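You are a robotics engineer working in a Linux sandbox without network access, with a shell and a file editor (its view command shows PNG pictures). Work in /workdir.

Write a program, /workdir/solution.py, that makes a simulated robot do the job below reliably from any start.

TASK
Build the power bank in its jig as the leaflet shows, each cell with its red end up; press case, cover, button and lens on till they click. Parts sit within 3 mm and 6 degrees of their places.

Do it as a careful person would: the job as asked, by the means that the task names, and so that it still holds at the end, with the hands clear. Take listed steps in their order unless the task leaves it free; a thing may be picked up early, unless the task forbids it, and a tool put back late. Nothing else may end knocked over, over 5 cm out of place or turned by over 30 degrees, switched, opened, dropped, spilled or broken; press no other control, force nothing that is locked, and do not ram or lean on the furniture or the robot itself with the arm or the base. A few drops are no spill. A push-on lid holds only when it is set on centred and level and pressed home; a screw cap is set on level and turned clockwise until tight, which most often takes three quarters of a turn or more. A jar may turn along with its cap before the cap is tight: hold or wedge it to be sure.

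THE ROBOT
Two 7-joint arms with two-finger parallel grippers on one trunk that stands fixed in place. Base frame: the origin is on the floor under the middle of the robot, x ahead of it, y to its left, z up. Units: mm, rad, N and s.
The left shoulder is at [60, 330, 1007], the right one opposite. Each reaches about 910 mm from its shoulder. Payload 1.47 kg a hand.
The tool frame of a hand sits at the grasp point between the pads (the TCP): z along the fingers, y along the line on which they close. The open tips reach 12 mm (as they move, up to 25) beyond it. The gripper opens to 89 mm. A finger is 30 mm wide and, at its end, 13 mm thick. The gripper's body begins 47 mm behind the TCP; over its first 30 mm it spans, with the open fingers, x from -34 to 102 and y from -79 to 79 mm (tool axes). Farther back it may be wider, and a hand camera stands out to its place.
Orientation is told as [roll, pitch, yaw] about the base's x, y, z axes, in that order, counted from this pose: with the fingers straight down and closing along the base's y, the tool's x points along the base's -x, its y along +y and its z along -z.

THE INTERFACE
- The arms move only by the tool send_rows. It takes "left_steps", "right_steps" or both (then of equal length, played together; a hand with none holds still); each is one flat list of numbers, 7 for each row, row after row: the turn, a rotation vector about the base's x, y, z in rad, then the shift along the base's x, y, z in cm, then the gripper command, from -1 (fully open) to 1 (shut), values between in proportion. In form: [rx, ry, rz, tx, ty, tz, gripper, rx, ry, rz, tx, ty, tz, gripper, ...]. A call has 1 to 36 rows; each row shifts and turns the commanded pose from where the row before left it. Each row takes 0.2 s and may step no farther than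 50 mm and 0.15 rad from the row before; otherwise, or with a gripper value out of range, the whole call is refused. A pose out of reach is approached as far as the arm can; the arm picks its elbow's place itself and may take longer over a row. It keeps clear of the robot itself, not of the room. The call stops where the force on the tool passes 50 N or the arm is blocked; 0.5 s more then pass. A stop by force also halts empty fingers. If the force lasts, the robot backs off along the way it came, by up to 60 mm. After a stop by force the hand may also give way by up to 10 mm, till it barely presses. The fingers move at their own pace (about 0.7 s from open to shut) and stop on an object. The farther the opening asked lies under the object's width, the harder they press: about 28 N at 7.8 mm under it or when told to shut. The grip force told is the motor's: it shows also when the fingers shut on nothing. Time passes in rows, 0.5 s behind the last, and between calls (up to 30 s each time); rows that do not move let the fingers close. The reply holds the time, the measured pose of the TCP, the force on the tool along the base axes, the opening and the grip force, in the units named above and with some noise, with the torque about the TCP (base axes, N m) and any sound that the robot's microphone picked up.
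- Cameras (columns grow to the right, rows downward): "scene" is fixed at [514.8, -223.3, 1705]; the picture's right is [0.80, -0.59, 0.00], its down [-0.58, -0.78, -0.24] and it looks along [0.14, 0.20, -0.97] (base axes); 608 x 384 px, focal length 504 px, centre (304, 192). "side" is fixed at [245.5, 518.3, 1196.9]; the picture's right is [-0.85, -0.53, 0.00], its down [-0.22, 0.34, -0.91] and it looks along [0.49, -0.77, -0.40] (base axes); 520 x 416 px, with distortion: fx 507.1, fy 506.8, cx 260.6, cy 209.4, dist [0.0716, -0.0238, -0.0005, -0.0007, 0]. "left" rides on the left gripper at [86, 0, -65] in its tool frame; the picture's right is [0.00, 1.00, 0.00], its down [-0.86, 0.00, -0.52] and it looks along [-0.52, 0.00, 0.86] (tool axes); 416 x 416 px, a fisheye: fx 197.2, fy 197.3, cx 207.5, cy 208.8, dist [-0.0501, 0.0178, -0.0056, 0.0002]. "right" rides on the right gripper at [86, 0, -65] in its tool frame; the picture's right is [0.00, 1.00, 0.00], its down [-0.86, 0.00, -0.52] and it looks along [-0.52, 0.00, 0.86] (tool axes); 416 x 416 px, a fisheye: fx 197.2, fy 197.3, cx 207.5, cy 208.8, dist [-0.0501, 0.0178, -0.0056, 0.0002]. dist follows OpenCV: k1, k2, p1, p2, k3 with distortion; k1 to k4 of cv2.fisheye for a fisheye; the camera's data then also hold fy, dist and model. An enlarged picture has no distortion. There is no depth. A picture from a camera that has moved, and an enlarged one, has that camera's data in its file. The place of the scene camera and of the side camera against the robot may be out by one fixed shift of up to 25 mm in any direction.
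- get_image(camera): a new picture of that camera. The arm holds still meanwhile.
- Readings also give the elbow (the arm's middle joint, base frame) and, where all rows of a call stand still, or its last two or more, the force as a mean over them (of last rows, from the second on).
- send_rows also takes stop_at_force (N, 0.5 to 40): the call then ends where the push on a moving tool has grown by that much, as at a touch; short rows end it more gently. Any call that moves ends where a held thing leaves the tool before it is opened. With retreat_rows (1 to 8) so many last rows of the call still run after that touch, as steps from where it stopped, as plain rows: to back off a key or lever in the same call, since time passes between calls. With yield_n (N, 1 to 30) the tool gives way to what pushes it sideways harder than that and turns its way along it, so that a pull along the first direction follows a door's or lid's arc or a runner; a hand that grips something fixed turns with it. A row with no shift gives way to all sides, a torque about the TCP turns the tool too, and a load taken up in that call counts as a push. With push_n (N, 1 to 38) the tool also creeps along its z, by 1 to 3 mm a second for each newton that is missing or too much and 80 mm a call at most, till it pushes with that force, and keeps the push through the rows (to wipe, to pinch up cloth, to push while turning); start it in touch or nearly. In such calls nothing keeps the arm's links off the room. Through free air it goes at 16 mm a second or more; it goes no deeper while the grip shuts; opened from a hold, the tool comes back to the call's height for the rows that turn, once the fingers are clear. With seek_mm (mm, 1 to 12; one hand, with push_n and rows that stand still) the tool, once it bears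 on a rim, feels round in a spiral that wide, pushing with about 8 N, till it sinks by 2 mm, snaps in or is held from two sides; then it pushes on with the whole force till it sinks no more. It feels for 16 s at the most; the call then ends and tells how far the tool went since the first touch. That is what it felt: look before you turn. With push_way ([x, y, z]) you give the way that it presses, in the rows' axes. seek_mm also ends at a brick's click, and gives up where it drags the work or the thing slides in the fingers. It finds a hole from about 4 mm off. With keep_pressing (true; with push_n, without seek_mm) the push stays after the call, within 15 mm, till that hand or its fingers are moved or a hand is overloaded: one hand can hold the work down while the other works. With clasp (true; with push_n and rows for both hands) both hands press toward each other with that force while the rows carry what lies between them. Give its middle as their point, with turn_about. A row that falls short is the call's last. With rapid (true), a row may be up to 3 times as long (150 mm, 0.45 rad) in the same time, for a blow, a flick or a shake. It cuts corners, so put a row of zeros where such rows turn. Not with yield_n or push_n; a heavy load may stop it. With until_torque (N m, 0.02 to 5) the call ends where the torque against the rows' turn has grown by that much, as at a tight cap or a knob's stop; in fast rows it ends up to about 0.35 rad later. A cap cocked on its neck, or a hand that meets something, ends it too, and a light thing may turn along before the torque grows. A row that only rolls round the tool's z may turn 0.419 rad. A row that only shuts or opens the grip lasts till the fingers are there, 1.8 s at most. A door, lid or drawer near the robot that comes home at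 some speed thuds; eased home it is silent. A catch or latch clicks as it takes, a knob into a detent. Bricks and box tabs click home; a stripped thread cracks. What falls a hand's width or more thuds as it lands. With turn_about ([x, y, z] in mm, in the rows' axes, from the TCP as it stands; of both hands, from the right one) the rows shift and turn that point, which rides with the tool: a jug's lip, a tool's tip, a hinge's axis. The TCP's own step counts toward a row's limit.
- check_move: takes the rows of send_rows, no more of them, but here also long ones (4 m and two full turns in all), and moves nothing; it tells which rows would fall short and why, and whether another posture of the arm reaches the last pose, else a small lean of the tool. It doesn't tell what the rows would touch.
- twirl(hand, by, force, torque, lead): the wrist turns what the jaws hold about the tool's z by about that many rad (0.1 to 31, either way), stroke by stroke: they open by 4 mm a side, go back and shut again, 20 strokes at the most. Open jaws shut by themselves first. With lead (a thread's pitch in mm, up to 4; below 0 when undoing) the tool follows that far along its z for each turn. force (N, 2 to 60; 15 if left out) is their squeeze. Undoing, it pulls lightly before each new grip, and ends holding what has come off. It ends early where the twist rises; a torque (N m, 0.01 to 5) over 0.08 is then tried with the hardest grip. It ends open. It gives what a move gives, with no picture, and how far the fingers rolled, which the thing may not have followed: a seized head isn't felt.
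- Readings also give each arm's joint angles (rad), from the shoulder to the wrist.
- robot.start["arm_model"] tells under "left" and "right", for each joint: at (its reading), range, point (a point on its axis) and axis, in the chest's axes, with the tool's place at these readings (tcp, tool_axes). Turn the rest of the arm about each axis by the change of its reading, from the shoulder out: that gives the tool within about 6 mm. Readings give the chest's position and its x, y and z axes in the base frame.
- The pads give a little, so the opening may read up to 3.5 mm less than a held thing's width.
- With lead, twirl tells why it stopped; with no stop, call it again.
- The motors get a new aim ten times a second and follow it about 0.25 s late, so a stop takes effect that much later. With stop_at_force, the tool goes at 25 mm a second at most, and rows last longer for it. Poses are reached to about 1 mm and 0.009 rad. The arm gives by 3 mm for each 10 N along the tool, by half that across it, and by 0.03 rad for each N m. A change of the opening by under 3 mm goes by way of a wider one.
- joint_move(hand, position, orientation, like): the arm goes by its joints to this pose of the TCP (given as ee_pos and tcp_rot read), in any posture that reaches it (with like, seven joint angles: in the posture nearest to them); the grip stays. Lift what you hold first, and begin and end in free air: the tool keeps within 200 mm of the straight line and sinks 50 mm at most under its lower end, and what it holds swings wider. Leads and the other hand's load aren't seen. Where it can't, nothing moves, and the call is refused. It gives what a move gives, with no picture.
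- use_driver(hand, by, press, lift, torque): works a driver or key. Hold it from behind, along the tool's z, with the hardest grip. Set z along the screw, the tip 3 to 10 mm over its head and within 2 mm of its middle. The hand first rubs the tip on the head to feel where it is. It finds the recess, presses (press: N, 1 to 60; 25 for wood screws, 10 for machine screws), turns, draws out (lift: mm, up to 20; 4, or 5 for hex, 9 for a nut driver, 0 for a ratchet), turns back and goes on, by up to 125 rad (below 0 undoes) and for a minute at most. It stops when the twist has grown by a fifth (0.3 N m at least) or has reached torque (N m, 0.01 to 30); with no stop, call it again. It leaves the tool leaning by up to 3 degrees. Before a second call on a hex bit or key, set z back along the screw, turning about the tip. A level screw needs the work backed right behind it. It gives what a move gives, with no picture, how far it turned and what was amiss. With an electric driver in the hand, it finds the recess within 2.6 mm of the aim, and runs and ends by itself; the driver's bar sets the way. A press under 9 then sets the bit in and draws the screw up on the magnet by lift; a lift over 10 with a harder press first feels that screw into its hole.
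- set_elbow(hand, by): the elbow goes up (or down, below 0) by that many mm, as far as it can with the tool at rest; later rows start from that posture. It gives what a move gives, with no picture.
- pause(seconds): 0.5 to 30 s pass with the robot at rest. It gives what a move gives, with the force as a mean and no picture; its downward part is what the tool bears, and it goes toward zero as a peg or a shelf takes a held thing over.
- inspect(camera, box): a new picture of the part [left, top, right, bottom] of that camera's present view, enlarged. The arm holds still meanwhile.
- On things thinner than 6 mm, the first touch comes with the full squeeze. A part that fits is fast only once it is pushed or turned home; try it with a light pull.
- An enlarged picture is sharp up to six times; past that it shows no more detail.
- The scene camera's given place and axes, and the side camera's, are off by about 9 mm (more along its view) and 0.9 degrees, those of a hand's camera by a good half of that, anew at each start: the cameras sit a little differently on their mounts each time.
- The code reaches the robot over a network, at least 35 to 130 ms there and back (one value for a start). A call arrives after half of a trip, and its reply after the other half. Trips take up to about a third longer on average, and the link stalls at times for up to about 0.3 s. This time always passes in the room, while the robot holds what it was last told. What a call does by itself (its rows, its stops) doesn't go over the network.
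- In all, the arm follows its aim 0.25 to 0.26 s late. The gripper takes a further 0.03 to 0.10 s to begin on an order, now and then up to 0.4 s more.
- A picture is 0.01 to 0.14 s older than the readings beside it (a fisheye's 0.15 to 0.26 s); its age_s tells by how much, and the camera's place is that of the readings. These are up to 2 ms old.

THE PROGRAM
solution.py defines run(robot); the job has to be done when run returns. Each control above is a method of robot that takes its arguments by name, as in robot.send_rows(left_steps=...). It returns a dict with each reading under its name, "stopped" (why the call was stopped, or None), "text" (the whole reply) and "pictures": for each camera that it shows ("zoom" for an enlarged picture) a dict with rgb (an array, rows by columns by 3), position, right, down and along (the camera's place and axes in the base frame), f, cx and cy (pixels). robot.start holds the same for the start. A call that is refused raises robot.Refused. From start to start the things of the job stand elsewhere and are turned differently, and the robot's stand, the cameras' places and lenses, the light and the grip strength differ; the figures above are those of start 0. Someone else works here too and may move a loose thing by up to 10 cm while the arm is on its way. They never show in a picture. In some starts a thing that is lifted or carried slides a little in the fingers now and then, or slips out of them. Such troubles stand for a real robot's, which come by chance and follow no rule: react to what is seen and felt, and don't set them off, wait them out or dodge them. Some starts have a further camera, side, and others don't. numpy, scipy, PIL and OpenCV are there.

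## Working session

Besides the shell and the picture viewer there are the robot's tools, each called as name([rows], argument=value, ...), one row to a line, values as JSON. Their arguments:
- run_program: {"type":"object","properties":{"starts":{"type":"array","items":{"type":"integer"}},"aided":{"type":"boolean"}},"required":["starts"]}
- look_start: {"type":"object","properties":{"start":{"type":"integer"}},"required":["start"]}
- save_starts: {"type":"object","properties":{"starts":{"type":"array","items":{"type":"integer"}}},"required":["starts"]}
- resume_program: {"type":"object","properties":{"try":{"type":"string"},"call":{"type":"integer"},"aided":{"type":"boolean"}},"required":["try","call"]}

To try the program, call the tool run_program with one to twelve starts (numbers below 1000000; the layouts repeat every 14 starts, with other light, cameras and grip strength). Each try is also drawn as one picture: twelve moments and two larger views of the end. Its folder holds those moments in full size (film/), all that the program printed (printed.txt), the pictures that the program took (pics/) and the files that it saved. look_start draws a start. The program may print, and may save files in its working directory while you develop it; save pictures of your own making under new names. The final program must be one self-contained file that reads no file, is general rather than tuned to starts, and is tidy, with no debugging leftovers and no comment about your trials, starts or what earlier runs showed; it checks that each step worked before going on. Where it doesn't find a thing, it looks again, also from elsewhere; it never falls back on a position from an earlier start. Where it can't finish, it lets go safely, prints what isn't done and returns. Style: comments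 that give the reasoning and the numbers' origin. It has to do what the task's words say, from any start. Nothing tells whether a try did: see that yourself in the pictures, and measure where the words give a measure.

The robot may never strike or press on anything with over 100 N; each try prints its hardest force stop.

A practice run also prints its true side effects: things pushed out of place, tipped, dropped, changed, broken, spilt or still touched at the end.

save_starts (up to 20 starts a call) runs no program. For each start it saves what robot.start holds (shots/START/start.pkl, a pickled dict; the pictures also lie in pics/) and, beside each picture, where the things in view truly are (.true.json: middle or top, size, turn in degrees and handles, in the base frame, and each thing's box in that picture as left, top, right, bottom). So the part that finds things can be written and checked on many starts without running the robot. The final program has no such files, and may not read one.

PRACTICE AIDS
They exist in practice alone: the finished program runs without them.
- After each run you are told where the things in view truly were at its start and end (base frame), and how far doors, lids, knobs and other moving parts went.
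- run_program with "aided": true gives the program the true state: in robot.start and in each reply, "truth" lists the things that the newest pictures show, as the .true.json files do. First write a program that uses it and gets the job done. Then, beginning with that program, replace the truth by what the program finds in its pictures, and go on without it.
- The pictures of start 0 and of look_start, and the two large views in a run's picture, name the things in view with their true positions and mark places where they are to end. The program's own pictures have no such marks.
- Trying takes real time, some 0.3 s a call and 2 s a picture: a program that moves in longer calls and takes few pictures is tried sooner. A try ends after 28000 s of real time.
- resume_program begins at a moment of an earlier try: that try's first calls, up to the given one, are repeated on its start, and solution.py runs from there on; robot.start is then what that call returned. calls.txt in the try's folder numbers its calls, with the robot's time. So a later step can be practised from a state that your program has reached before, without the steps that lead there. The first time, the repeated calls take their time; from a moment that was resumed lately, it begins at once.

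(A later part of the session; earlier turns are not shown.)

```bash
cd /workdir && cat src/25_gripper.py src/30_arm.py
```

```text
# ------------------------------------------------------------------------------------- gripper

WIDE_OPEN = 88.9


def tip_reach(opening):
    """How far the tips reach beyond the TCP: the fingers swing on 55 mm links (12 mm open, 25 at most)."""
    return np.sqrt(55.0 ** 2 - (opening / 2 - 9) ** 2) - 29.7


def finger_boxes(opening):
    """The fingers as (low, high) corners in the tool's frame: thin tip, thick shank, link."""
    tip, inner = tip_reach(opening), opening / 2
    boxes = []
    for half_width, thick, top, bottom in ((16, 6.3, tip - 8, tip), (16, 13, tip - 45, tip - 8), (12, 31, -50, tip - 42)):
        boxes.append((np.array([-half_width, inner, top]), np.array([half_width, inner + thick, bottom])))
        boxes.append((np.array([-half_width, -inner - thick, top]), np.array([half_width, -inner, bottom])))
    return boxes


def hand_boxes(opening):
    """The fingers, and behind them the knuckles, the body with the wrist, its cable box and the camera."""
    return finger_boxes(opening) + [(np.array(low, float), np.array(high, float)) for low, high in (
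        ((-9, -79, -85), (9, 79, -42)), ((-36, -50, -130), (36, 50, -47)), ((-48, -48, -250), (48, 48, -130)),
        ((-58, -18, -125), (-30, 18, -80)), ((30, -18, -105), (108, 18, -60)))]


@functools.lru_cache
def hand_points(opening):
    """Points 5 mm apart on the edges of the hand's boxes, for finding what it would touch."""
    points = []
    for low, high in hand_boxes(opening):
        for a, b in itertools.combinations(corners(low, high), 2):
            if np.count_nonzero(a - b) == 1:
                points.append(np.linspace(a, b, int(norm(a - b) / 5) + 2))
    return np.vstack(points)


def tool_pose(position, heading, lean=(0, 0, 0)):
    """Fingers down, the camera toward `heading`, then leaned by a level rotation vector (rad)."""
    return shift(*position) @ nudge(np.r_[0, 0, 0, lean]) @ turn('z', heading) @ turn('x', 180)


def lean_toward(azimuth, degrees):
    """The lean that swings the fingers' tips out toward that azimuth."""
    return np.radians(degrees) * np.array([np.sin(np.radians(azimuth)), -np.cos(np.radians(azimuth)), 0])


def lowest(T, opening):
    """The height of the tips' lowest point; their corners are rounded by 3 mm."""
    tips = np.vstack([corners(*box) for box in finger_boxes(opening)[:2]])
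    return carry(T, tips)[:, 2].min() + 3 * (abs(T[2, 0]) + abs(T[2, 2]) - 1)


class Grip:
    """A way to hold a part: the tool's pose in the part's frame, and the openings that go with it.

    The pads close on `width` at the place `at`, with the camera toward `heading`. The tool is pitched
    about the line on which they close, and the tips' lowest point goes `depth` under that place.
    The opening asked is `squeeze` under the width, at about 3 N a mm. `feel`: go down till a touch.
    `early`: how far over its seat the part must be let go at the latest.
    """

    def __init__(self, heading, pitch, width, depth, squeeze, at=(0, 0, 0), room=5.0, cost=0.0, feel=False,
                 near=16.0, early=-3.0):
        self.heading, self.pitch, self.width, self.depth, self.at = heading, pitch, width, depth, np.array(at, float)
        self.feel, self.early = feel, early
        self.open, self.shut = min(WIDE_OPEN, width + 2 * room), max(0.0, width - squeeze)
        self.cost = cost + abs(pitch)
        # A pitched pad dips in with one corner only; the middle of what dips in belongs on `at`.
        # A round part is touched along one line, which is kept `near` that corner, where the hold is deep.
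        angle, side = np.radians(max(abs(pitch), 0.1)), 1 if pitch >= 0 else -1
        corner = depth + 3 * (np.sin(angle) + np.cos(angle) - 1)
        middle = (min(corner / np.tan(angle), 32 * np.cos(angle)) - corner * np.tan(angle)) / 2
        middle = min(middle, near) if pitch else 16.0
        self.pose = (shift(*at) @ level(0, 0, -corner, heading) @ shift(x=-side * middle) @ turn('y', -pitch)
                     @ turn('x', 180) @ shift(16 * side, 0, -tip_reach(width)))


def either_way(pitches):
    return sorted({sign * pitch for pitch in pitches for sign in (1, -1)})


def grips(headings, *sizes, pitches=range(0, 61, 5), **details):
    return [Grip(heading, pitch, *sizes, **details) for heading in headings for pitch in either_way(pitches)]


ACROSS, ALONG, ANY_WAY = (0, 180), (90, -90), range(0, 360, 30)
# The pads end 1.5 mm short of the tips, so upright fingers climb onto a thin part. Pitched, a pad's corner gets under its edge.
CORNERS = range(20, 61, 5)


def across(width, depth, squeeze, cost=0, **details):
    """Holds across a part: in its middle or, where that is hemmed in, toward an end."""
    return [grip for x in (0, -26, 26)
            for grip in grips(ACROSS, width, depth, squeeze, at=(x, 0, 0), cost=cost + abs(x), **details)]


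def plate_grips(width, length=None):
    """A thin plate gets a light squeeze, as a hard one makes it spring out; and as deep a hold as it allows."""
    found = []
    for depth, cost in ((4.0, 0), (2.8, 10), (1.6, 25)):
        found += across(width, depth, 3.2, cost + 10, room=3.5, pitches=CORNERS)
        found += grips(ALONG, length, depth, 3.2, cost=cost, pitches=CORNERS) if length else []
    return found


# Upright, the hand reaches 724 mm. Beyond that it must pitch outward, and so close along the far parts,
# which lie crosswise. Where a part is too long for that, it is held by something on it.
GRIPS = {
    BLUE: plate_grips(45),
    GREY: across(46, 10, 6),
    CELL: grips(ANY_WAY, 18.3, 9, 7, room=6, near=8, pitches=(0, 6, 12, 20, 30)),
    BLACK: across(46, 7, 6) + grips(ALONG, 46.5, 7.5, 5, at=(0, 0, 9), cost=50),  # by its pins
    RED: plate_grips(43, 86),
    YELLOW: plate_grips(43, 86),
    BOARD: grips(ALONG, 35, 5.2, 5, at=(-22.5, -10, 7.5), room=4, cost=-20) + plate_grips(43),  # by its ports
    CASE: across(53, 18, 8) + [grip for x in (-46.4, 46.4)  # by an end wall; the board stops the inner finger
                               for grip in grips(ALONG, 3.2, 13, 8, at=(x, 0, 0), cost=40, early=13)],
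    COVER: across(53, 2.3, 4, room=3.5, pitches=CORNERS) + grips(  # by the outer slot and the other end
        ALONG, 73.6, 2.3, 3.2, at=(11.2, -10.3, 0), room=3.5, feel=True, pitches=(30, 35, 40, 45)),
    # The tips go down to the underside of their heads.
    BUTTON: grips(ANY_WAY, 12.8, 4.6, 7, room=3.5, near=3, pitches=(0, *range(15, 46, 5))),
    LENS: grips(ANY_WAY, 18, 5.4, 6, room=3.5, near=3, pitches=(0, *range(15, 46, 5))),
    ROD: [grip for x in range(-22, 30, 10) for depth, cost in ((7, 0), (4, 20)) for grip in grips(
        ACROSS, 18.3, depth, 9, at=(x, 0, 0), room=3.5, cost=cost + abs(x) / 2, pitches=range(0, 81, 10))]}

# The case is pushed home by its long walls, the others with shut fingers on top, clear of their neighbours.
PRESSES = {CASE: grips(ACROSS, 53, 18, 9, pitches=(0,)), **{
    shape: grips(ALONG, 0, 0, 0, at=(x, 0, 0), room=0, pitches=(0,)) for shape, x in ((COVER, -5), (BUTTON, 0), (LENS, 0))}}

# ----------------------------------------------------------------------------------------- arm

class Arm:
    """One arm with its gripper and camera."""

    LONGEST = 641.0   # shoulder to wrist; the arm model gives 649 with the elbow straight
    TWIST = 138.0     # the last joint turns 175 degrees either way, and the elbow's swing takes up to 35

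    def __init__(self, robot, side, sounds):
        self.robot, self.side, self.sounds = robot, side, sounds
        self.sign = 1 if side == 'left' else -1
        self.shoulder = np.array(robot.start['chest position']) + (60, 330 * self.sign, 0)
        self.gains = np.ones(3, np.float32)
        self.read(robot.start)
        self.aim, self.doubt, self.grip = self.tool, 0.5, WIDE_OPEN  # doubt: the variance of the aim
        picture = robot.start['pictures'][side]
        self.mount = inverse(self.tool) @ View(picture).camera
        self.lens = np.array([[picture['f'], 0, picture['cx']], [0, picture['fy'], picture['cy']], [0, 0, 1]])
        self.distortion, self.frame = np.array(picture['dist'], float), np.array(picture['rgb'].shape[1::-1])

    def read(self, reply):
        self.reply = reply
        self.sounds += re.findall('snap|click|pop', str(reply.get('heard')))
        axes = Rotation.from_euler('xyz', reply[self.side + '_tcp_rot']).as_matrix() @ np.diag([-1.0, 1, -1])
        self.tool = pose(reply[self.side + '_ee_pos'], axes)
        self.squeeze = reply[self.side + '_finger_force']
        self.opening, self.force = reply[self.side + '_opening'], np.array(reply[self.side + '_force'])

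    def azimuth(self, position):
        out = position[:2] - self.shoulder[:2]
        return np.degrees(np.arctan2(out[1], out[0]))

    def bearing(self, T, twist=0.0):
        """Heading and lean of a tool pose. The last joint is in its middle when the camera points away
        from the shoulder, so headings are counted on from there and never cross the joint's stop."""
        lean = unit(np.cross((0, 0, -1), T[:3, 2])) * np.arccos(np.clip(-T[2, 2], -1, 1))
        camera_side = Rotation.from_rotvec(-lean).apply(T[:3, 0])
        middle = self.azimuth(T[:3, 3]) + twist
        return middle + wrap(np.degrees(np.arctan2(camera_side[1], camera_side[0])) - middle), lean

    def heading(self):
        return self.bearing(self.aim, self.sign * np.degrees(self.reply[self.side + '_joint angles'][6]))[0]

    def stretch(self, T):
        """The wrist's centre lies 247 mm behind the TCP and 76 mm to the shoulder's side (arm model)."""
        back = self.shoulder - T[:3, 3] + 247 * T[:3, 2]
        return norm(back - 76 * unit(back - (back @ T[:3, 2]) * T[:3, 2]))

    def reaches(self, T):
        return self.stretch(T) <= self.LONGEST and abs(self.bearing(T)[0] - self.azimuth(T[:3, 3])) <= self.TWIST

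    def within_reach(self, T):
        """The same pose, drawn toward the shoulder as far as need be."""
        for _ in range(3):
            T = shift(*(unit(self.shoulder[:2] - T[:2, 3]) * max(0.0, self.stretch(T) - self.LONGEST - 1))) @ T
        return T

    def path(self, targets, pace):
        """Poses on straight lines through the targets, `pace` mm and 0.14 rad apart at most."""
        poses, heading, lean = [self.aim], self.heading(), self.bearing(self.aim)[1]
        for target in targets:
            start = poses[-1][:3, 3]
            new_heading, new_lean = self.bearing(target)
            swing = np.radians(abs(new_heading - heading)) + norm(new_lean - lean)
            count = int(np.ceil(max(norm(target[:3, 3] - start) / pace, swing / 0.14, 1e-6)))
            for t in np.arange(1, count + 1) / count:
                poses.append(self.within_reach(tool_pose(
                    start + t * (target[:3, 3] - start), heading + t * (new_heading - heading), lean + t * (new_lean - lean))))
            heading, lean = new_heading, new_lean
        return poses

    def send(self, poses, **options):
        command = float(np.clip(1 - 2 * self.grip / WIDE_OPEN, -1, 1))
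        rows = []
        for a, b in zip(poses, poses[1:]):
            rows += [*Rotation.from_matrix(b[:3, :3] @ a[:3, :3].T).as_rotvec(), *(b - a)[:3, 3] / 10, command]
        self.read(self.robot.send_rows(**{self.side + '_steps': [float(v) for v in rows]}, **options))

    def move(self, *targets, pace=40.0, force=None):
        """Goes through the poses at `pace` mm a row. With `force` it stops at a touch and returns False.

        Rows are steps from the commanded pose, which no reading shows. The tool comes to rest some 1 mm
        from it after a fast move and 0.45 mm after a slow one, so `aim` is a weighted mean of readings."""
        poses = self.path(targets, pace)
        length = sum(gap(a, b) for a, b in zip(poses, poses[1:]))
        poses.append(poses[-1])
        for first in range(0, len(poses) - 1, 36):
            leg = poses[first:first + 37]
            self.send(leg, **({'stop_at_force': force} if force else {}))
            self.aim, stopped = leg[-1], self.reply['stopped'] or ''
            if 'as was asked' in stopped:  # the command stays on its line, as far along as the tool got
                self.rest_on(min(leg, key=lambda T: gap(T, self.tool)), unit((leg[-1] - leg[0])[:3, 3]))
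                return False
            if stopped:
                self.aim, self.doubt = self.tool, 0.3
                raise Miss(f'the {self.side} arm {stopped}')
        miss = six_of(inverse(self.aim) @ self.tool)
        if norm(miss[:3]) > 7 + 0.3 * norm(self.force) or norm(miss[3:]) > 0.05:  # it gives 0.3 mm a newton
            self.aim, self.doubt = self.tool, 9.0
            raise Miss(f'the {self.side} arm fell short by {norm(miss[:3]):.0f} mm')
        if length > 2.5 and norm(self.force) < 2.5:
            gain = self.doubt / (self.doubt + (0.2 if pace <= 5 and length > 8 else 1.2))
            self.aim, self.doubt = self.aim @ nudge(miss * gain), (1 - gain) * self.doubt + 0.012
        return True

    def rest_on(self, T, way):
        self.aim = shift(*way * (way @ (self.tool - T)[:3, 3])) @ T
        self.doubt = max(self.doubt, 0.3)

    def settle(self, target, tolerance=0.6):
        """Comes to the pose slowly, and works off what is left of the sideways error. False at a touch."""
        if not self.move(target, pace=3, force=6):
            return False
        for _ in range(3):
            error = (self.tool - target)[:2, 3]
            if norm(error) < tolerance:
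                break
            self.move(shift(*-0.7 * error) @ self.aim)
        return True

    def wound_up(self):
        """As the arm works its elbow drifts round, and the first joint with it, toward its stop."""
        return abs(self.reply[self.side + '_joint angles'][2]) > 0.8

    def unwind(self, T):
        """Goes to the pose by the joints, in the posture with the elbow on top."""
        azimuth = self.azimuth(T[:3, 3])
        like = [-self.sign * np.radians(azimuth), 0.4, 0, 1.7, 0, 1.2, self.sign * np.radians(self.bearing(T)[0] - azimuth)]
        angles = Rotation.from_matrix(T[:3, :3] @ np.diag([-1.0, 1, -1])).as_euler('xyz')
        self.read(self.robot.joint_move(hand=self.side, position=T[:3, 3].tolist(), orientation=angles.tolist(),
                                        like=[float(angle) for angle in like]))
        self.aim, self.doubt = self.tool, 0.5

    def set_opening(self, opening):
        self.grip = opening
        self.send([self.aim] * 2)

    def pause(self, seconds=0.5):
        self.read(self.robot.pause(seconds=seconds))

    def picture(self, points):
        """An enlarged picture that takes in the points."""
        self.pause()  # the picture is up to 0.26 s older than the readings, so the arm must have settled
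        local = carry(inverse(self.tool @ self.mount), points)
        flat = np.clip(local[:, :2] / np.maximum(local[:, 2:], 10), -1.5, 1.5)
        # The picture takes in the undistorted corners of the box, so the box is the one inside them.
        bent = cv2.fisheye.distortPoints(corners(flat.min(0), flat.max(0))[None], self.lens, self.distortion)[0]
        low = np.minimum((bent[:2, 0].max(), bent[::2, 1].max()), self.frame - 50)
        high = np.maximum((bent[2:, 0].min(), bent[1::2, 1].min()), low + 30)
        picture = self.robot.inspect(camera=self.side, box=[float(v) for v in (*low, *high)])['pictures']['zoom']
        view = View(picture, self.tool, self.opening)
        view.camera, view.gains = self.tool @ self.mount, self.gains
        return view

    def calibrate(self, views, tops):
        """Finds the camera's colour cast from the mat, and how it really sits on the hand: only with the
        true mounting do all the pictures agree on where the cells' red ends are. Gives those places."""
        tone = np.median([np.median(t[likeness(t, tones(MAT), 0.08, 0.7) > 0.4], axis=0)
                          for t in (tones(view.rgb[::4, ::4]) for view in views)], axis=0) - tones(MAT)
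        self.gains = np.exp(-np.array([tone[0], 0, tone[1]]) + (tone[0] + tone[1]) / 3).astype(np.float32)
        correction = np.zeros(6)
        for reach in (16, 4):
            seen = []
            for view in views:
                view.gains = self.gains
                for number, top in enumerate(tops):
                    for score, T in search([view], CELL, shift(*top), reach):
                        T, quality = fit([view], CELL, T, (3, 3, 0.2, 0.1, 0.1, 0.1))
                        if score > 0.4 and quality > 0.8:
                            seen.append((view, number, view.project(T[:3, 3]), gap(view.camera, T) / view.f))

            def misses(unknowns):
                for view in views:
                    view.camera = view.tool @ self.mount @ nudge(unknowns[:6])
                places = unknowns[6:].reshape(-1, 3)
                # The weak pull toward the first guess only settles what the pictures leave open.
                return np.concatenate([(view.project(places[number]) - pixel) * scale for view, number, pixel, scale in seen]
                                      + [unknowns[:6] * (0.01, 0.01, 0.01, 3, 3, 3), 0.002 * (places - tops).ravel()])

            unknowns = np.r_[correction, tops.ravel()]
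            for robust in (2.0, 0.2):
                unknowns = least_squares(misses, unknowns, x_scale='jac', loss='cauchy', f_scale=robust).x
            miss = np.median(abs(misses(unknowns)[:2 * len(seen)])) if seen else np.inf
            correction, tops = unknowns[:6], unknowns[6:].reshape(-1, 3)
        print(f'{self.side} camera: {len(seen)} sightings agree to {miss:.2f} mm')
        if len(seen) < 20 or miss > 0.4:
            raise Failure(f'the {self.side} camera could not be calibrated')
        self.mount = self.mount @ nudge(correction)
        return tops
```

```bash
cd /workdir && cat src/40_bench.py
```

```text
# --------------------------------------------------------------------------------------- bench

class Thing:
    """A part of some `kind`, and where it was last seen. One that is `astray` has left its first place, and
    may lie at any height and slant; `shape` is then how it looks from above."""

    def __init__(self, shape, T):
        self.kind = self.shape = shape
        self.pose, self.first, self.astray, self.bad_grips = T, T[:3, 3], False, []

    @property
    def place(self):
        return self.pose[:3, 3]

    @property
    def block(self):
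        """What it hides from a camera, its own top aside."""
        half = self.shape.size[:2] / 2
        return self.pose, np.r_[-half, -100], np.r_[half, -3]

    def points(self, margin=0.0):
        half = self.shape.size[:2] / 2 + margin
        return carry(self.pose, corners((*-half, -min(self.shape.height, 12)), (*half, self.shape.rise)))

    def distance(self, points):
        """How far the points are from it. The hand comes from above, so it reaches down to the mat."""
        local = carry(inverse(self.pose), points)
        return np.maximum(self.shape.body.distance(local[:, :2]), local[:, 2] - self.shape.rise)


def leeway(shape, astray=False):
    """How a part may lie, for `fit`. On the mat only the plates may be askew, and a cell is 3.5 mm lower
    there than in its rack."""
    if shape.round:
        return 6, 6, 3 if astray or shape is CELL else 0.5, 0.1, 0.1, 0.1
    return (6, 6, 5, 15, 8, 10) if astray or shape in PLATES else (6, 6, 0.3, 0.2, 0.2, 10)


def around(centre, half, height=0.0):
    return np.asarray(centre) + corners((-half, -half, -height), (half, half, 0))


class Bench:
    """Finds the parts and keeps track of them."""

    def __init__(self, robot):
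        self.robot, self.sounds = robot, []
        self.right, self.left = self.arms = [Arm(robot, side, self.sounds) for side in ('right', 'left')]
        self.mat = 740.0     # a usual bench height, only till the cameras have measured it
        self.middle = None   # of the mat
        self.things = []     # what lies on the mat, or is in the way there
        self.built = []      # the parts in their places
        self.vacant = []     # flat places on the mat from which parts were taken
        self.active = None

    # -- getting about

    def use(self, arm):
        """Only one arm is over the bench at a time."""
        if self.active not in (None, arm):
            self.park(self.active)
        self.active = arm
        if arm.wound_up():
            # Such a move may sink by 50 mm, and is done well above everything.
            arm.move(shift(z=70) @ self.over(arm, arm.aim))
            azimuth = arm.azimuth(self.middle)
            place = np.r_[arm.shoulder[:2] + 520 * unit(self.middle[:2] - arm.shoulder[:2]), self.mat + 210]
            arm.unwind(tool_pose(place, azimuth + np.clip(arm.heading() - azimuth, -100, 100)))

    def park(self, arm):
        place = np.r_[arm.shoulder[:2] + (340, 90 * arm.sign), self.mat + 230]
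        self.travel(arm, tool_pose(place, arm.azimuth(place) + np.clip(wrap(arm.heading()), -100, 100)))

    def over(self, arm, T, load=()):
        """The pose raised till the hand and its load pass over everything. A load goes no higher than that;
        the empty hand stays above the 104 mm of the finished power bank, whatever has been found so far."""
        hand = np.vstack([corners(*box) for box in hand_boxes(arm.grip)] + list(load))
        tops = [thing.points()[:, 2].max() for thing in self.things + self.built]
        height = max(tops + [self.mat + (0 if load else 104)]) + 10
        return shift(z=max(0.0, height - carry(T, hand)[:, 2].min())) @ T

    def travel(self, arm, target, load=(), pace=40.0):
        arm.move(self.over(arm, arm.aim, load), self.over(arm, target, load), target, pace=pace)

    def viewpoint(self, arm, spot, distance, heading=None, lean=None, aside=0.0):
        """A pose in reach whose camera is about `distance` from the spot and looks down on it as squarely
        as can be, with the hand turned as little as can be from `heading`."""
        azimuth = arm.azimuth(spot)
        heading = arm.heading() if heading is None else heading
        options = []
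        for twist in (wrap(heading - azimuth), *range(-120, 121, 20)):
            for tilt in range(0, 50, 5) if lean is None else (lean,):
                # The camera looks 31 degrees toward the fingers, which hide what lies beyond about 35.
                for angle in np.radians((0, 10, 20)):
                    sight = (86 - distance * np.sin(angle), aside, distance * np.cos(angle) - 65)
                    T = tool_pose(spot, azimuth + twist, lean_toward(azimuth, tilt)) @ shift(*-np.array(sight))
                    T = self.over(arm, T)
                    if abs(arm.bearing(T)[0] - arm.azimuth(T[:3, 3])) <= arm.TWIST:
                        slant = np.degrees(np.arccos(unit((T @ arm.mount)[:3, 3] - spot)[2]))
                        cost = slant + 0.6 * tilt - 1.1 * np.degrees(angle) + 0.4 * abs(azimuth + twist - heading)
                        options.append((cost + 20 * max(0.0, arm.stretch(T) - arm.LONGEST + 3), T))
        return min(options, key=lambda option: option[0])[1]

    def blocks(self):
        return [thing.block for thing in self.things + self.built if thing.place[2] > self.mat + 30 and thing.shape is not ROD]

    def picture(self, arm, points):
        view = arm.picture(points)
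        view.blocks += self.blocks()
        return view

    def go_and_see(self, arm, points, distance, heading=None, lean=None, aside=0.0):
        self.use(arm)
        self.travel(arm, self.viewpoint(arm, np.mean(points, axis=0), distance, heading, lean, aside))
        return self.picture(arm, points)

    def all_round(self, arm, points, distance):
        """Pictures from three sides, which together tell heights."""
        azimuth = arm.azimuth(np.mean(points, axis=0))
        way = 1 if arm.heading() < azimuth else -1
        return [self.go_and_see(arm, points, distance, azimuth + way * twist) for twist in (-110, 0, 110)]

    # -- the first look round

    def find_mat(self):
        """The pink mat's middle, from the scene camera; good to some 50 mm."""
        view = View(self.robot.start['pictures']['scene'])
        pink = likeness(tones(cv2.blur(view.rgb, (3, 3))), tones(MAT), 0.08, 0.7) > 0.4
        labels, count = ndimage.label(ndimage.binary_closing(ndimage.binary_opening(pink), iterations=4))
        if not count:
            return np.r_[self.right.shoulder[0] + 600, 0, self.mat]
        pixels = np.argwhere(labels == np.bincount(labels.ravel())[1:].argmax() + 1)[:, ::-1]
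        return np.percentile(view.on_plane(pixels, self.mat), [2, 98], axis=0).mean(0)

    def find_cells(self, middle):
        best = []
        for step in ((0, 0), (0, -90), (0, 90), (-80, 0), (80, 0)):
            centre = middle + (*step, LIES[CELL])
            view = self.go_and_see(self.right, around(centre, 140), 290, self.right.azimuth(centre) + 90)
            found = [T[:3, 3] for score, T in search([view], CELL, shift(*centre), 170, count=8) if score > 0.5]
            best = max(best, found, key=len)
            if len(best) == 8:
                break
        if len(best) < 4:
            raise Failure('the cells were not found')
        return np.array(best)

    def calibrate(self, arm, tops):
        """Calibrates a hand's camera on the cells, seen with the hand turned and leaned in several ways."""
        centre = tops.mean(0)
        azimuth, side = arm.azimuth(centre), -arm.sign
        points = np.vstack([around(top, 25) for top in tops])
        views = [self.go_and_see(arm, points, distance, azimuth + side * twist, lean, aside) for twist, distance, lean, aside in (
            (115, 170, None, 60), (90, 170, 35, -60), (30, 260, None, 0), (0, 160, 20, 70), (0, 160, 20, -70),
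            (-50, 150, None, 0), (-90, 190, 35, 60), (-120, 170, None, -60))]
        return arm.calibrate(views, tops)

    def all(self, kind):
        return [thing for thing in self.things if thing.kind is kind]

    def on_mat(self, shape, place):
        """The plane of the shape's top when it lies at that place."""
        return shift(*place[:2], self.mat + LIES[shape])

    def scan(self, view, shapes, centre, reach):
        """Looks for each of the shapes in one picture and adds what it finds to the things. Parts are
        alike in size, so the best matches get their places first. Gives the shapes not found."""
        found = []
        for shape in dict.fromkeys(shapes):
            for score, T in search([view], shape, self.on_mat(shape, centre), reach, count=12 if shape is CELL else 4):
                exact, quality = fit([view], shape, T, leeway(shape))
                if score > 0.42 and quality > 0.52 and score + 0.4 * quality > 0.72:
                    found.append((score + 0.4 * quality, Thing(shape, exact)))
        missing = list(shapes)
        for _, thing in sorted(found, key=lambda item: -item[0]):
            taken = any(other.kind in LIES and other.distance(thing.place[None] * (1, 1, 0)) < 4 for other in self.things)
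            if thing.kind in missing and not taken:
                self.things.append(thing)
                missing.remove(thing.kind)
        return missing

    def overviews(self):
        """Pictures of the whole mat, and then of its quarters from two sides, with the middle and reach of each."""
        quarters = [(self.middle + (x, y, 0), 130, 280, twist) for twist in (0, 100)
                    for x, y in ((-75, -120), (75, -120), (75, 120), (-75, 120))]
        for centre, reach, distance, twist in [(self.middle, 230, 390, 0)] + quarters:
            centre = np.r_[centre[:2], self.mat]
            arm = self.nearer(centre) if reach < 200 else self.right
            yield self.go_and_see(arm, around(centre, reach), distance, arm.azimuth(centre) + twist), centre, reach

    def survey(self, shapes):
        for view, centre, reach in self.overviews():
            shapes = self.scan(view, shapes, centre, reach)
            if not shapes:
                return
        raise Failure('not found: ' + ', '.join(shape.name for shape in shapes))

    def nearer(self, place):
        return min(self.arms, key=lambda arm: norm(place - arm.shoulder))

    def first_look(self):
        self.middle = self.find_mat()
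        self.park(self.left)
        tops = self.calibrate(self.right, self.find_cells(self.middle))
        tops = (tops + self.calibrate(self.left, tops)) / 2
        self.mat = np.median(tops[:, 2]) - LIES[CELL]
        self.things = [Thing(CELL, shift(*top)) for top in tops]
        self.survey([shape for shape in LIES if shape is not CELL] + [CELL] * (8 - len(tops)))
        tops = np.array([cell.place[:2] for cell in self.all(CELL)], np.float32)
        middle, (length, width), yaw = cv2.minAreaRect(tops)
        self.things += [Thing(COLLAR, shift(*top, self.mat + 18)) for top in tops]
        self.things.append(Thing(RACK, level(*middle, self.mat + 4, yaw + 90 * (width > length))))
        self.things.append(Thing(BRACKETS, shift(z=12) @ self.all(JIG)[0].pose))

    # -- close looks

    def matches(self, views, thing, shape, plane, reach, yaws=None):
        """Like `search`, but without the matches that are other known parts."""
        others = [other.place[:2] for other in self.things + self.built if other is not thing and other.kind in LIES
                  and other.kind.round == shape.round and other.place[2] > plane[2, 3] - 40]
        return [(score, T) for score, T in search(views, shape, plane, reach, yaws, count=4)
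                if thing.kind in LIES and all(norm(T[:2, 3] - other) > 9 for other in others)]

    def measure(self, thing, views, reach=0.0):
        """Takes the thing's pose from the pictures, if they show it within `reach` of where it was."""
        shape = thing.shape
        guess = start = thing.pose
        if not thing.astray:
            guess = self.on_mat(shape, thing.place) @ turn('z', yaw_of(thing.pose))
        if reach:
            found = self.matches(views, thing, shape, guess, reach, (0,) if shape.round else np.arange(-15, 16, 7.5))
            if not found or found[0][0] < 0.35:
                return False
            guess = start = found[0][1]
        exact, quality = fit(views, shape, guess, leeway(shape, thing.astray), start=start)
        if quality > 0.5:
            thing.pose = exact
        return quality > 0.5

    def locate(self, thing):
        """Measures a part from above; if it has gone, finds it again. Gives the pictures."""
        arm = self.nearer(thing.place)
        azimuth = arm.azimuth(thing.place)
        for heading in () if thing.astray else (None, azimuth + 70 * np.sign(azimuth - arm.heading())):
            view = self.go_and_see(arm, thing.points(14), 170, heading)
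            if self.measure(thing, [view], reach=12):
                return [view]
        thing.astray = True
        self.things.remove(thing)
        try:
            tried = []
            for spot in itertools.chain([thing.place], self.glimpses(thing)):
                if all(norm(spot[:2] - other[:2]) > 20 for other in tried):
                    tried.append(spot)
                    views = self.all_round(self.nearer(spot), around(spot + (0, 0, 15), 80, 15), 190)
                    if self.examine(thing, views, spot):
                        return views
        finally:
            self.things.append(thing)
        raise Failure(f'the {thing.kind.name} was not found')

    def glimpses(self, thing):
        """Places on the mat where the pictures show something like the part."""
        for view, centre, reach in self.overviews():
            if thing.kind is CELL:
                labels, _ = ndimage.label(ndimage.binary_opening(teal_map(view, self.mat) > 0, iterations=2))
                areas = np.bincount(labels.ravel()) * (gap(view.camera, shift(*centre)) / view.f) ** 2
                for label in np.argsort(-areas)[1:3]:
                    spot = view.on_plane(np.argwhere(labels == label).mean(0)[::-1], self.mat + 25)[0]
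                    if areas[label] > 80 and abs(spot - centre).max() < reach + 30:
                        yield spot
            else:
                found = self.matches([view], thing, thing.kind, self.on_mat(thing.kind, centre), reach)
                yield from (T[:3, 3] for score, T in found[:2] if score > 0.25)

    def examine(self, thing, views, spot):
        """Takes the pose of a part that lies within 35 mm of the spot, sideways or above it, from the pictures."""
        shape, heights, reach = thing.kind, range(-6, 37, 6), 35
        if shape is CELL:
            score, middle, way = find_cell(views, np.r_[spot[:2], self.mat])
            print('  rod %.2f' % score, middle - (0, 0, self.mat), way)  # DEV
            if score > 0.35 and way[2] < 0.985:
                side = unit(np.cross((0, 0, 1), way))
                thing.shape, thing.pose = ROD, pose(middle, np.c_[way, side, np.cross(way, side)])
                return True
            # Among others of its kind, an upright cell may show nothing but its top.
            spot, heights = np.r_[spot[:2], self.mat], (65, 68.5, 72, 78.6, 84, 92, 100)
        found = [match for z in heights if spot[2] + z > self.mat
                 for match in self.matches(views, thing, shape, shift(*spot + (0, 0, z)), reach)[:1]]
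        score, T = max(found, key=lambda match: match[0], default=(0, None))
        if score < 0.2:
            return False
        if not shape.round:
            score, T = climb(views, shape, score, T)
        T, quality = fit(views, shape, T, leeway(shape, True))
        print('  examine %.2f %.2f' % (score, quality), show(T), 'views', [view.id for view in views])  # DEV
        if quality < 0.5 or score + 0.4 * quality < 0.62:
            return False
        thing.shape, thing.pose = shape, T
        return True

    def review(self):
        """Looks at all the loose parts again."""
        for thing in [thing for thing in self.things if thing.kind in GRIPS and not thing.astray]:
            self.locate(thing)

    def clearance(self, T, grip, things):
        """How near the hand at that pose comes to the things, or its body to the mat, open or shut."""
        hand = np.vstack([hand_points(round(grip.open)), hand_points(round(grip.width))])
        points = carry(T, hand)
        body = points[hand[:, 2] < -20, 2].min() - self.mat - 8
        points = points[points[:, 2] < self.mat + 115]
        return min([body if body > 1 else -np.inf] + [thing.distance(points).min() for thing in things if len(points)])
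```

```bash
cd /workdir && cat src/50_handling.py
```

```text
# ------------------------------------------------------------------------------------ handling

class Seat:
    """Where a part belongs. It first meets its guides `entry` mm over that pose. The finger tips must
    stay above the height `floor`, and clear of the things `beside` it."""

    on_work = True

    def __init__(self, shape, T, entry, floor=0.0, beside=()):
        self.shape, self.pose, self.entry, self.floor, self.beside = shape, T, entry, floor, list(beside)
        self.poses = [T @ turn('z', yaw) for yaw in range(0, 360, max(shape.period, 30))]

    def bears(self, thing):
        """Whether the part lies on the work, in or near its place."""
        return self.on_work and norm(thing.place[:2] - self.pose[:2, 3]) < 15 and thing.place[2] > self.pose[2, 3] - 3

    def release(self, place, grip):
        """How far over its seat the part must be let go, with the tool at `place` when it is seated."""
        return max(self.floor + 0.8 - lowest(place, grip.width), grip.early)

    def holds(self, thing):
        """Whether the part sits in its place, with some margin to the task's 6 degrees."""
        twist = 0.0 if self.shape.round else wrap(yaw_of(thing.pose) - yaw_of(self.pose), self.shape.period)
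        return thing.shape is self.shape and gap(thing.pose, self.pose) < 3 and np.hypot(twist, tilt_of(thing.pose)) < 4


class Rest(Seat):
    """Poses on the mat, in any of which a part may be laid down for a new hold."""

    on_work = False

    def __init__(self, poses, mat):
        self.poses, self.entry, self.floor = poses, 0.0, mat - 0.8


class Hold:
    """A part in a hand, or about to be, on its way from `start` to `goal`. `pose` is the part's in the tool's frame."""

    def __init__(self, arm, thing, grip, start, goal):
        self.arm, self.thing, self.grip, self.start, self.goal = arm, thing, grip, start, goal
        self.pose = inverse(grip.pose)

    def tool_for(self, T):
        return T @ inverse(self.pose)

    def load(self):
        shape = self.thing.shape
        half = shape.size[:2] / 2
        return [carry(self.pose, corners((*-half, -(65 if shape is CELL else shape.height)), (*half, shape.rise)))]

    def firm(self):
        return self.arm.squeeze > 2 and max(self.grip.shut + 1.2, self.grip.width - 3.5) < self.arm.opening < self.grip.width + 3


class Handler(Bench):
    """Picks parts up and sets them down."""

    holding = None

    def clicked(self):
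        """A catch snaps as it takes, and pops if it comes off again."""
        return self.sounds[-1] in ('snap', 'click')

    def plan(self, thing, seat, start=None):
        """The easiest hold that is in reach and clear of the other things at both ends. With `start`, as if
        the part lay there."""
        others = [other for other in self.things if other is not thing]
        if start is not None:
            thing = Thing(thing.shape, start)
        at_pick = at_seat = others + self.built
        floor = self.mat - 1
        if seat.on_work:
            at_seat = [other for other in others if other.kind not in (JIG, BRACKETS)] + seat.beside
            if seat.bears(thing):
                at_pick, floor = at_seat, seat.floor - 1
        # The things are taken as plain blocks, larger than they are. For a part that has fallen among
        # them, the fingers may try what seems a little too tight: they feel their way.
        tightest = -7 if thing.astray else 1
        starts = [thing.pose @ turn('x', roll) for roll in either_way((0, 20, 45, 70, 90) if thing.shape is ROD else (0,))]
        picks = []
        for grip, start in itertools.product(GRIPS[thing.shape], starts):
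            pick = start @ grip.pose
            if pick[2, 2] < -0.45 and lowest(pick, grip.width) >= floor:
                alike = sum(gap(bad.pose, grip.pose) < 12 and bad.heading == grip.heading for bad in thing.bad_grips)
                picks += [(grip.cost + 0.3 * tilt_of(pick) + 40 * alike + 0.5 * max(0.0, arm.stretch(pick) - 625)
                           + 8 * (arm is not self.active), arm, grip, start, pick) for arm in self.arms]
        best = (np.inf, None)
        for cost, arm, grip, start, pick in sorted(picks, key=lambda option: option[0]):
            if cost > best[0]:
                break
            places = [(goal, goal @ grip.pose) for goal in seat.poses if (goal @ grip.pose)[2, 2] < -0.3]
            if not (places and arm.reaches(pick) and arm.reaches(shift(z=35) @ pick)):
                continue
            room = self.clearance(pick, grip, at_pick)
            cost += 6 * max(0.0, 6 - room) + 25 * self.hidden(thing, arm, shift(z=grip.depth + 12) @ pick)
            if room < tightest or cost > best[0]:
                continue
            heading = arm.bearing(pick)[0]
            for goal, place in places:
                total = cost + 0.1 * abs(heading - arm.bearing(place)[0])
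                if total < best[0] and arm.reaches(place) and arm.reaches(shift(z=seat.entry + 20) @ place):
                    room = self.clearance(shift(z=max(0.0, seat.release(place, grip))) @ place, grip, at_seat)
                    total += 6 * max(0.0, 6 - room)
                    if room > 1 and total < best[0]:
                        best = (total, Hold(arm, thing, grip, start, goal))
        return best[1]

    def hidden(self, thing, arm, T):
        """Whether other things hide much of the part from the hand's camera, with the tool at that pose."""
        return in_sight((T @ arm.mount)[:3, 3], carry(thing.pose, thing.shape.points[::5]), self.blocks()).mean() < 0.6

    def descend(self, arm, target):
        """Goes to a pose near the mat; among the things, which may have been moved, it feels its way."""
        safe = shift(z=max(0.0, self.mat + 80 - lowest(target, arm.grip))) @ target
        self.travel(arm, safe)
        if gap(safe, target) > 0 and not arm.move(target, pace=5, force=6):
            arm.move(self.over(arm, arm.aim), pace=10)
            self.review()
            raise Miss('something was in the way of the hand')

    def pick(self, hold, views, recheck):
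        arm, thing, grip = hold.arm, hold.thing, hold.grip
        self.use(arm)
        arm.grip, thing.pose = grip.open, hold.start
        # With the tool this far over its goal, the tips are level with the part's top.
        clear = grip.depth + thing.shape.rise - grip.at[2] + 25 * np.sin(np.radians(tilt_of(thing.pose))) * thing.astray
        self.descend(arm, shift(z=clear + 12) @ thing.pose @ grip.pose)
        if thing.shape is not ROD and not self.hidden(thing, arm, arm.tool):
            close_view = self.picture(arm, thing.points(8))
            if not self.measure(thing, [close_view]) or gap(hold.start, thing.pose) > 3:
                thing.pose = hold.start
                if recheck:
                    raise Miss(f'the {thing.shape.name} is not where it was seen')
            elif views:
                self.measure(thing, views + [close_view])
        target = thing.pose @ grip.pose
        thing.bad_grips.append(grip)  # till it has proved good
        # The tips come down in an arc as they close. Where they must graze the mat, or sit in a slot, they
        # feel for it first; then they rise by a little less than the arc, so that they end in touch.
        arc = (tip_reach(grip.width) - tip_reach(grip.open)) * -target[2, 2]
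        feel = grip.feel or lowest(target, grip.width) < self.mat + 1.2
        if not arm.settle(shift(z=clear + 2) @ target):
            raise Miss('something was in the way of the hand')
        if not arm.move(shift(z=-arc - 2 if feel else 0) @ target, pace=0.8 if feel else 2, force=2.5 if feel else 3.5):
            if grip.depth - arc - (arm.tool - target)[2, 3] < (0.7 if grip.depth > 2 else -0.5):
                raise Miss(f'a finger landed before it got round the {thing.shape.name}')
            arm.move(shift(z=max(0.0, arc - 0.5)) @ arm.aim)
        arm.set_opening(grip.shut)
        print('  closed', arm.opening, arm.squeeze, arm.force, 'off', (arm.tool - target)[:3, 3])  # DEV
        hold.pose = inverse(arm.tool) @ thing.pose
        if not hold.firm():
            raise Miss(f'the fingers did not get the {thing.shape.name}')
        self.holding, thing.bad_grips = hold, []
        if thing.kind in (GREY, BLACK, CASE) and not thing.astray:
            self.vacant.append(thing.place[:2])
        arm.move(shift(z=25 if thing.shape is CELL else 12) @ arm.aim, pace=5)

    def look_in_hand(self, hold):
        """Measures how the part sits in the fingers; it may have slid or tipped on the way."""
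        arm, shape = hold.arm, hold.thing.shape
        view = self.picture(arm, Thing(shape, arm.tool @ hold.pose).points(12))
        if not hold.firm():
            raise Miss(f'the {shape.name} slipped out of the fingers')
        # For a round part one picture can't tell a slide along the pads from one up or down them, which is
        # the way that its weight and the closing fingers move it. Its x is turned along the pads for that.
        along = turn('z', hold.grip.heading if shape.round else 0)
        guess = view.tool @ hold.pose @ along
        give = (0.25, 3, 3, 0.1, 0.1, 0.1) if shape.round else (4, 4, 2, 8, 8, 6)
        exact, quality = fit([view], shape, guess, give)
        if quality < 0.7:
            pivot = view.tool @ shift(z=tip_reach(hold.grip.width) - hold.grip.depth / 2)
            for sink, tip in itertools.product((0, 3, 6, -3), (0,) if shape.round else (0, -7, 7, -14, 14)):
                moved = shift(z=-sink) @ pivot @ turn('y', tip) @ inverse(pivot) @ guess
                T, share = fit([view], shape, moved, give)
                if share > quality + 0.1:
                    exact, quality = T, share
        d = six_of(inverse(guess) @ exact); print('  in hand q %.2f' % quality, d[:3], np.degrees(d[3:]), arm.opening, arm.squeeze)  # DEV
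        if quality > 0.4:
            hold.pose = inverse(view.tool) @ exact @ inverse(along)

    def set_down(self, hold, seat):
        """Lowers the part into its guides as far as the fingers can go. If it meets an edge, it is lifted,
        looked at and tried again, a little to one side after the first times. Tells whether it went in."""
        arm, edge = hold.arm, seat.entry
        snaps = seat.shape in PRESSES
        self.travel(arm, shift(z=edge + 16) @ hold.tool_for(hold.goal), hold.load(), pace=30)
        for aside in [(0, 0)] * 2 + [(0.9, 0), (-0.9, 0), (0, 0.9), (0, -0.9), (0, 0)]:
            self.look_in_hand(hold)
            place = hold.tool_for(shift(*aside) @ hold.goal)
            release = seat.release(place, hold.grip)
            free = arm.settle(shift(z=max(edge + 2, release)) @ place)
            # The first 4 mm decide, and go slowly so that a touch is a light one. The catches take some 5 N.
            for height, pace, force in ((edge - 4, 1, 7 if snaps else 3.5), (release, 2 if edge < 30 else 4, 7)):
                height = max(height, release)
                if free and (arm.aim - place)[2, 3] > height + 0.5 and not (snaps and self.clicked()):
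                    free = arm.move(shift(z=height) @ place, pace=pace, force=force)
            height = (arm.tool - place)[2, 3]
            print('  set', aside, 'release %.1f' % release, 'at', (arm.tool - place)[:3, 3], arm.force, free)  # DEV
            if free or height < max(release + 1.5, min(2.6, seat.entry - 1)) or snaps and self.clicked():
                return True
            edge = max(height, min(seat.entry, 10))
            arm.move(shift(z=edge + 6) @ place, pace=5)
        return False

    def let_go(self):
        """Opens the fingers and takes them off the part."""
        hold, self.holding = self.holding, None
        arm, thing = hold.arm, hold.thing
        thing.pose, thing.astray = arm.tool @ hold.pose, True
        arm.set_opening(hold.grip.open)
        arm.move(shift(z=hold.grip.depth + 12) @ arm.aim, pace=5)

    def lay_down(self, hold, T):
        """Lowers the part at that pose till it bears on something, and lets go."""
        self.travel(hold.arm, shift(z=18) @ hold.tool_for(T), hold.load(), pace=30)
        if not hold.firm():
            raise Miss(f'the {hold.thing.shape.name} slipped out of the fingers')
        hold.arm.move(shift(z=-10) @ hold.tool_for(T), pace=1.5, force=2.5)
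        self.let_go()

    def rests(self, thing, height, attitude=np.eye(4)):
        """Poses for the part at the places from which others were taken, or else at its own."""
        others = [other for other in self.things + self.built if other is not thing]
        half = thing.shape.size[:2] / 2
        outline = np.c_[grid(*half + 3, 4).reshape(-1, 2), np.zeros(grid(*half + 3, 4).size // 2)]
        poses = [level(*place, self.mat + height, yaw) @ attitude
                 for place in self.vacant or [thing.first[:2]] for yaw in range(0, 360, 30)]
        return [T for T in poses if all(other.distance(carry(T, outline) * (1, 1, 0)).min() > 0 for other in others)]

    def press(self, thing, forces):
        """Presses the part down with each of the forces in turn, till it clicks."""
        arm, heard = self.right, len(self.sounds)
        self.use(arm)
        grip = min(PRESSES[thing.shape], key=lambda grip: abs(arm.bearing(thing.pose @ grip.pose)[0] - arm.azimuth(thing.place)))
        target, arm.grip = level(*thing.place, yaw_of(thing.pose)) @ grip.pose, grip.open
        self.travel(arm, shift(z=grip.depth + 18) @ target)
        arm.settle(shift(z=grip.depth + 5) @ target)
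        if grip.width:
            if not arm.move(target, pace=2, force=3.5):
                raise Miss(f'a finger landed on the {thing.shape.name}')
            arm.set_opening(grip.shut)
        for force in forces:
            if len(self.sounds) == heard:  # the arm gives by 9 mm under 30 N
                arm.move(shift(z=-13) @ target, pace=1, force=force)
                print('  press', force, (arm.tool - target)[:3, 3], arm.force)  # DEV
        arm.set_opening(grip.open)
        arm.move(shift(z=grip.depth + 15) @ target, pace=5)

    def flatten(self, thing):
        """Pushes a plate that lies askew, with an edge on the mat, back up onto its 7 mm ribs, if a finger gets at it."""
        tilt, half = np.radians(tilt_of(thing.pose)), thing.shape.size[:2] / 2
        slope = thing.pose[2, :2]
        axis = int(abs(slope[1]) > abs(slope[0]))
        frame = level(*thing.place[:2], self.mat, yaw_of(thing.pose)) @ turn('z', 90 * axis + (0 if slope[axis] > 0 else 180))
        # The rib's edge is 7 / sin(tilt) from the plate's; the plate's middle is to end 10 mm past it.
        stroke = np.clip(7 / np.sin(tilt) - half[axis] + 10, 10, 30)
        others = [other for other in self.things + self.built if other is not thing]
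        options = []
        for grip, arm in itertools.product(grips(ACROSS + ALONG, 0, 1.6, 0, room=0), self.arms):
            tips = carry(grip.pose, hand_points(0))
            start = frame @ shift(-half[axis] * np.cos(tilt) - tips[tips[:, 2] < 3, 0].max() - 3, 0, 1.6) @ grip.pose
            end = shift(*frame[:3, 0] * (stroke + 3)) @ start
            if arm.reaches(start) and arm.reaches(end) and arm.reaches(shift(z=35) @ start):
                room = min(self.clearance(T, grip, others) for T in (start, end))
                if room > 1:  # the flat of a finger pushes straighter than its edge
                    options.append((grip.cost - 15 * abs(grip.pose[0, 1]) + 6 * max(0.0, 6 - room), arm, start, end))
        if not options:
            return False
        _, arm, start, end = min(options, key=lambda option: option[0])
        self.use(arm)
        arm.grip = 0.0
        self.descend(arm, shift(z=4) @ start)
        arm.move(shift(z=-3) @ start, pace=0.8, force=2.5)
        print('  flatten: touch', (arm.tool - start)[:3, 3], arm.force, 'stroke', stroke)  # DEV
        arm.move(shift(*(end - start)[:3, 3]) @ arm.aim, pace=2.5, force=8)
        print('  flatten: end', (arm.tool - end)[:3, 3], arm.force)  # DEV
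        thing.pose = shift(*frame[:3, 0] * stroke) @ thing.pose
        arm.move(shift(*frame[:3, 0] * -3) @ arm.aim, shift(*frame[:2, 0] * -3, 20) @ arm.aim, pace=5)
        return True
```

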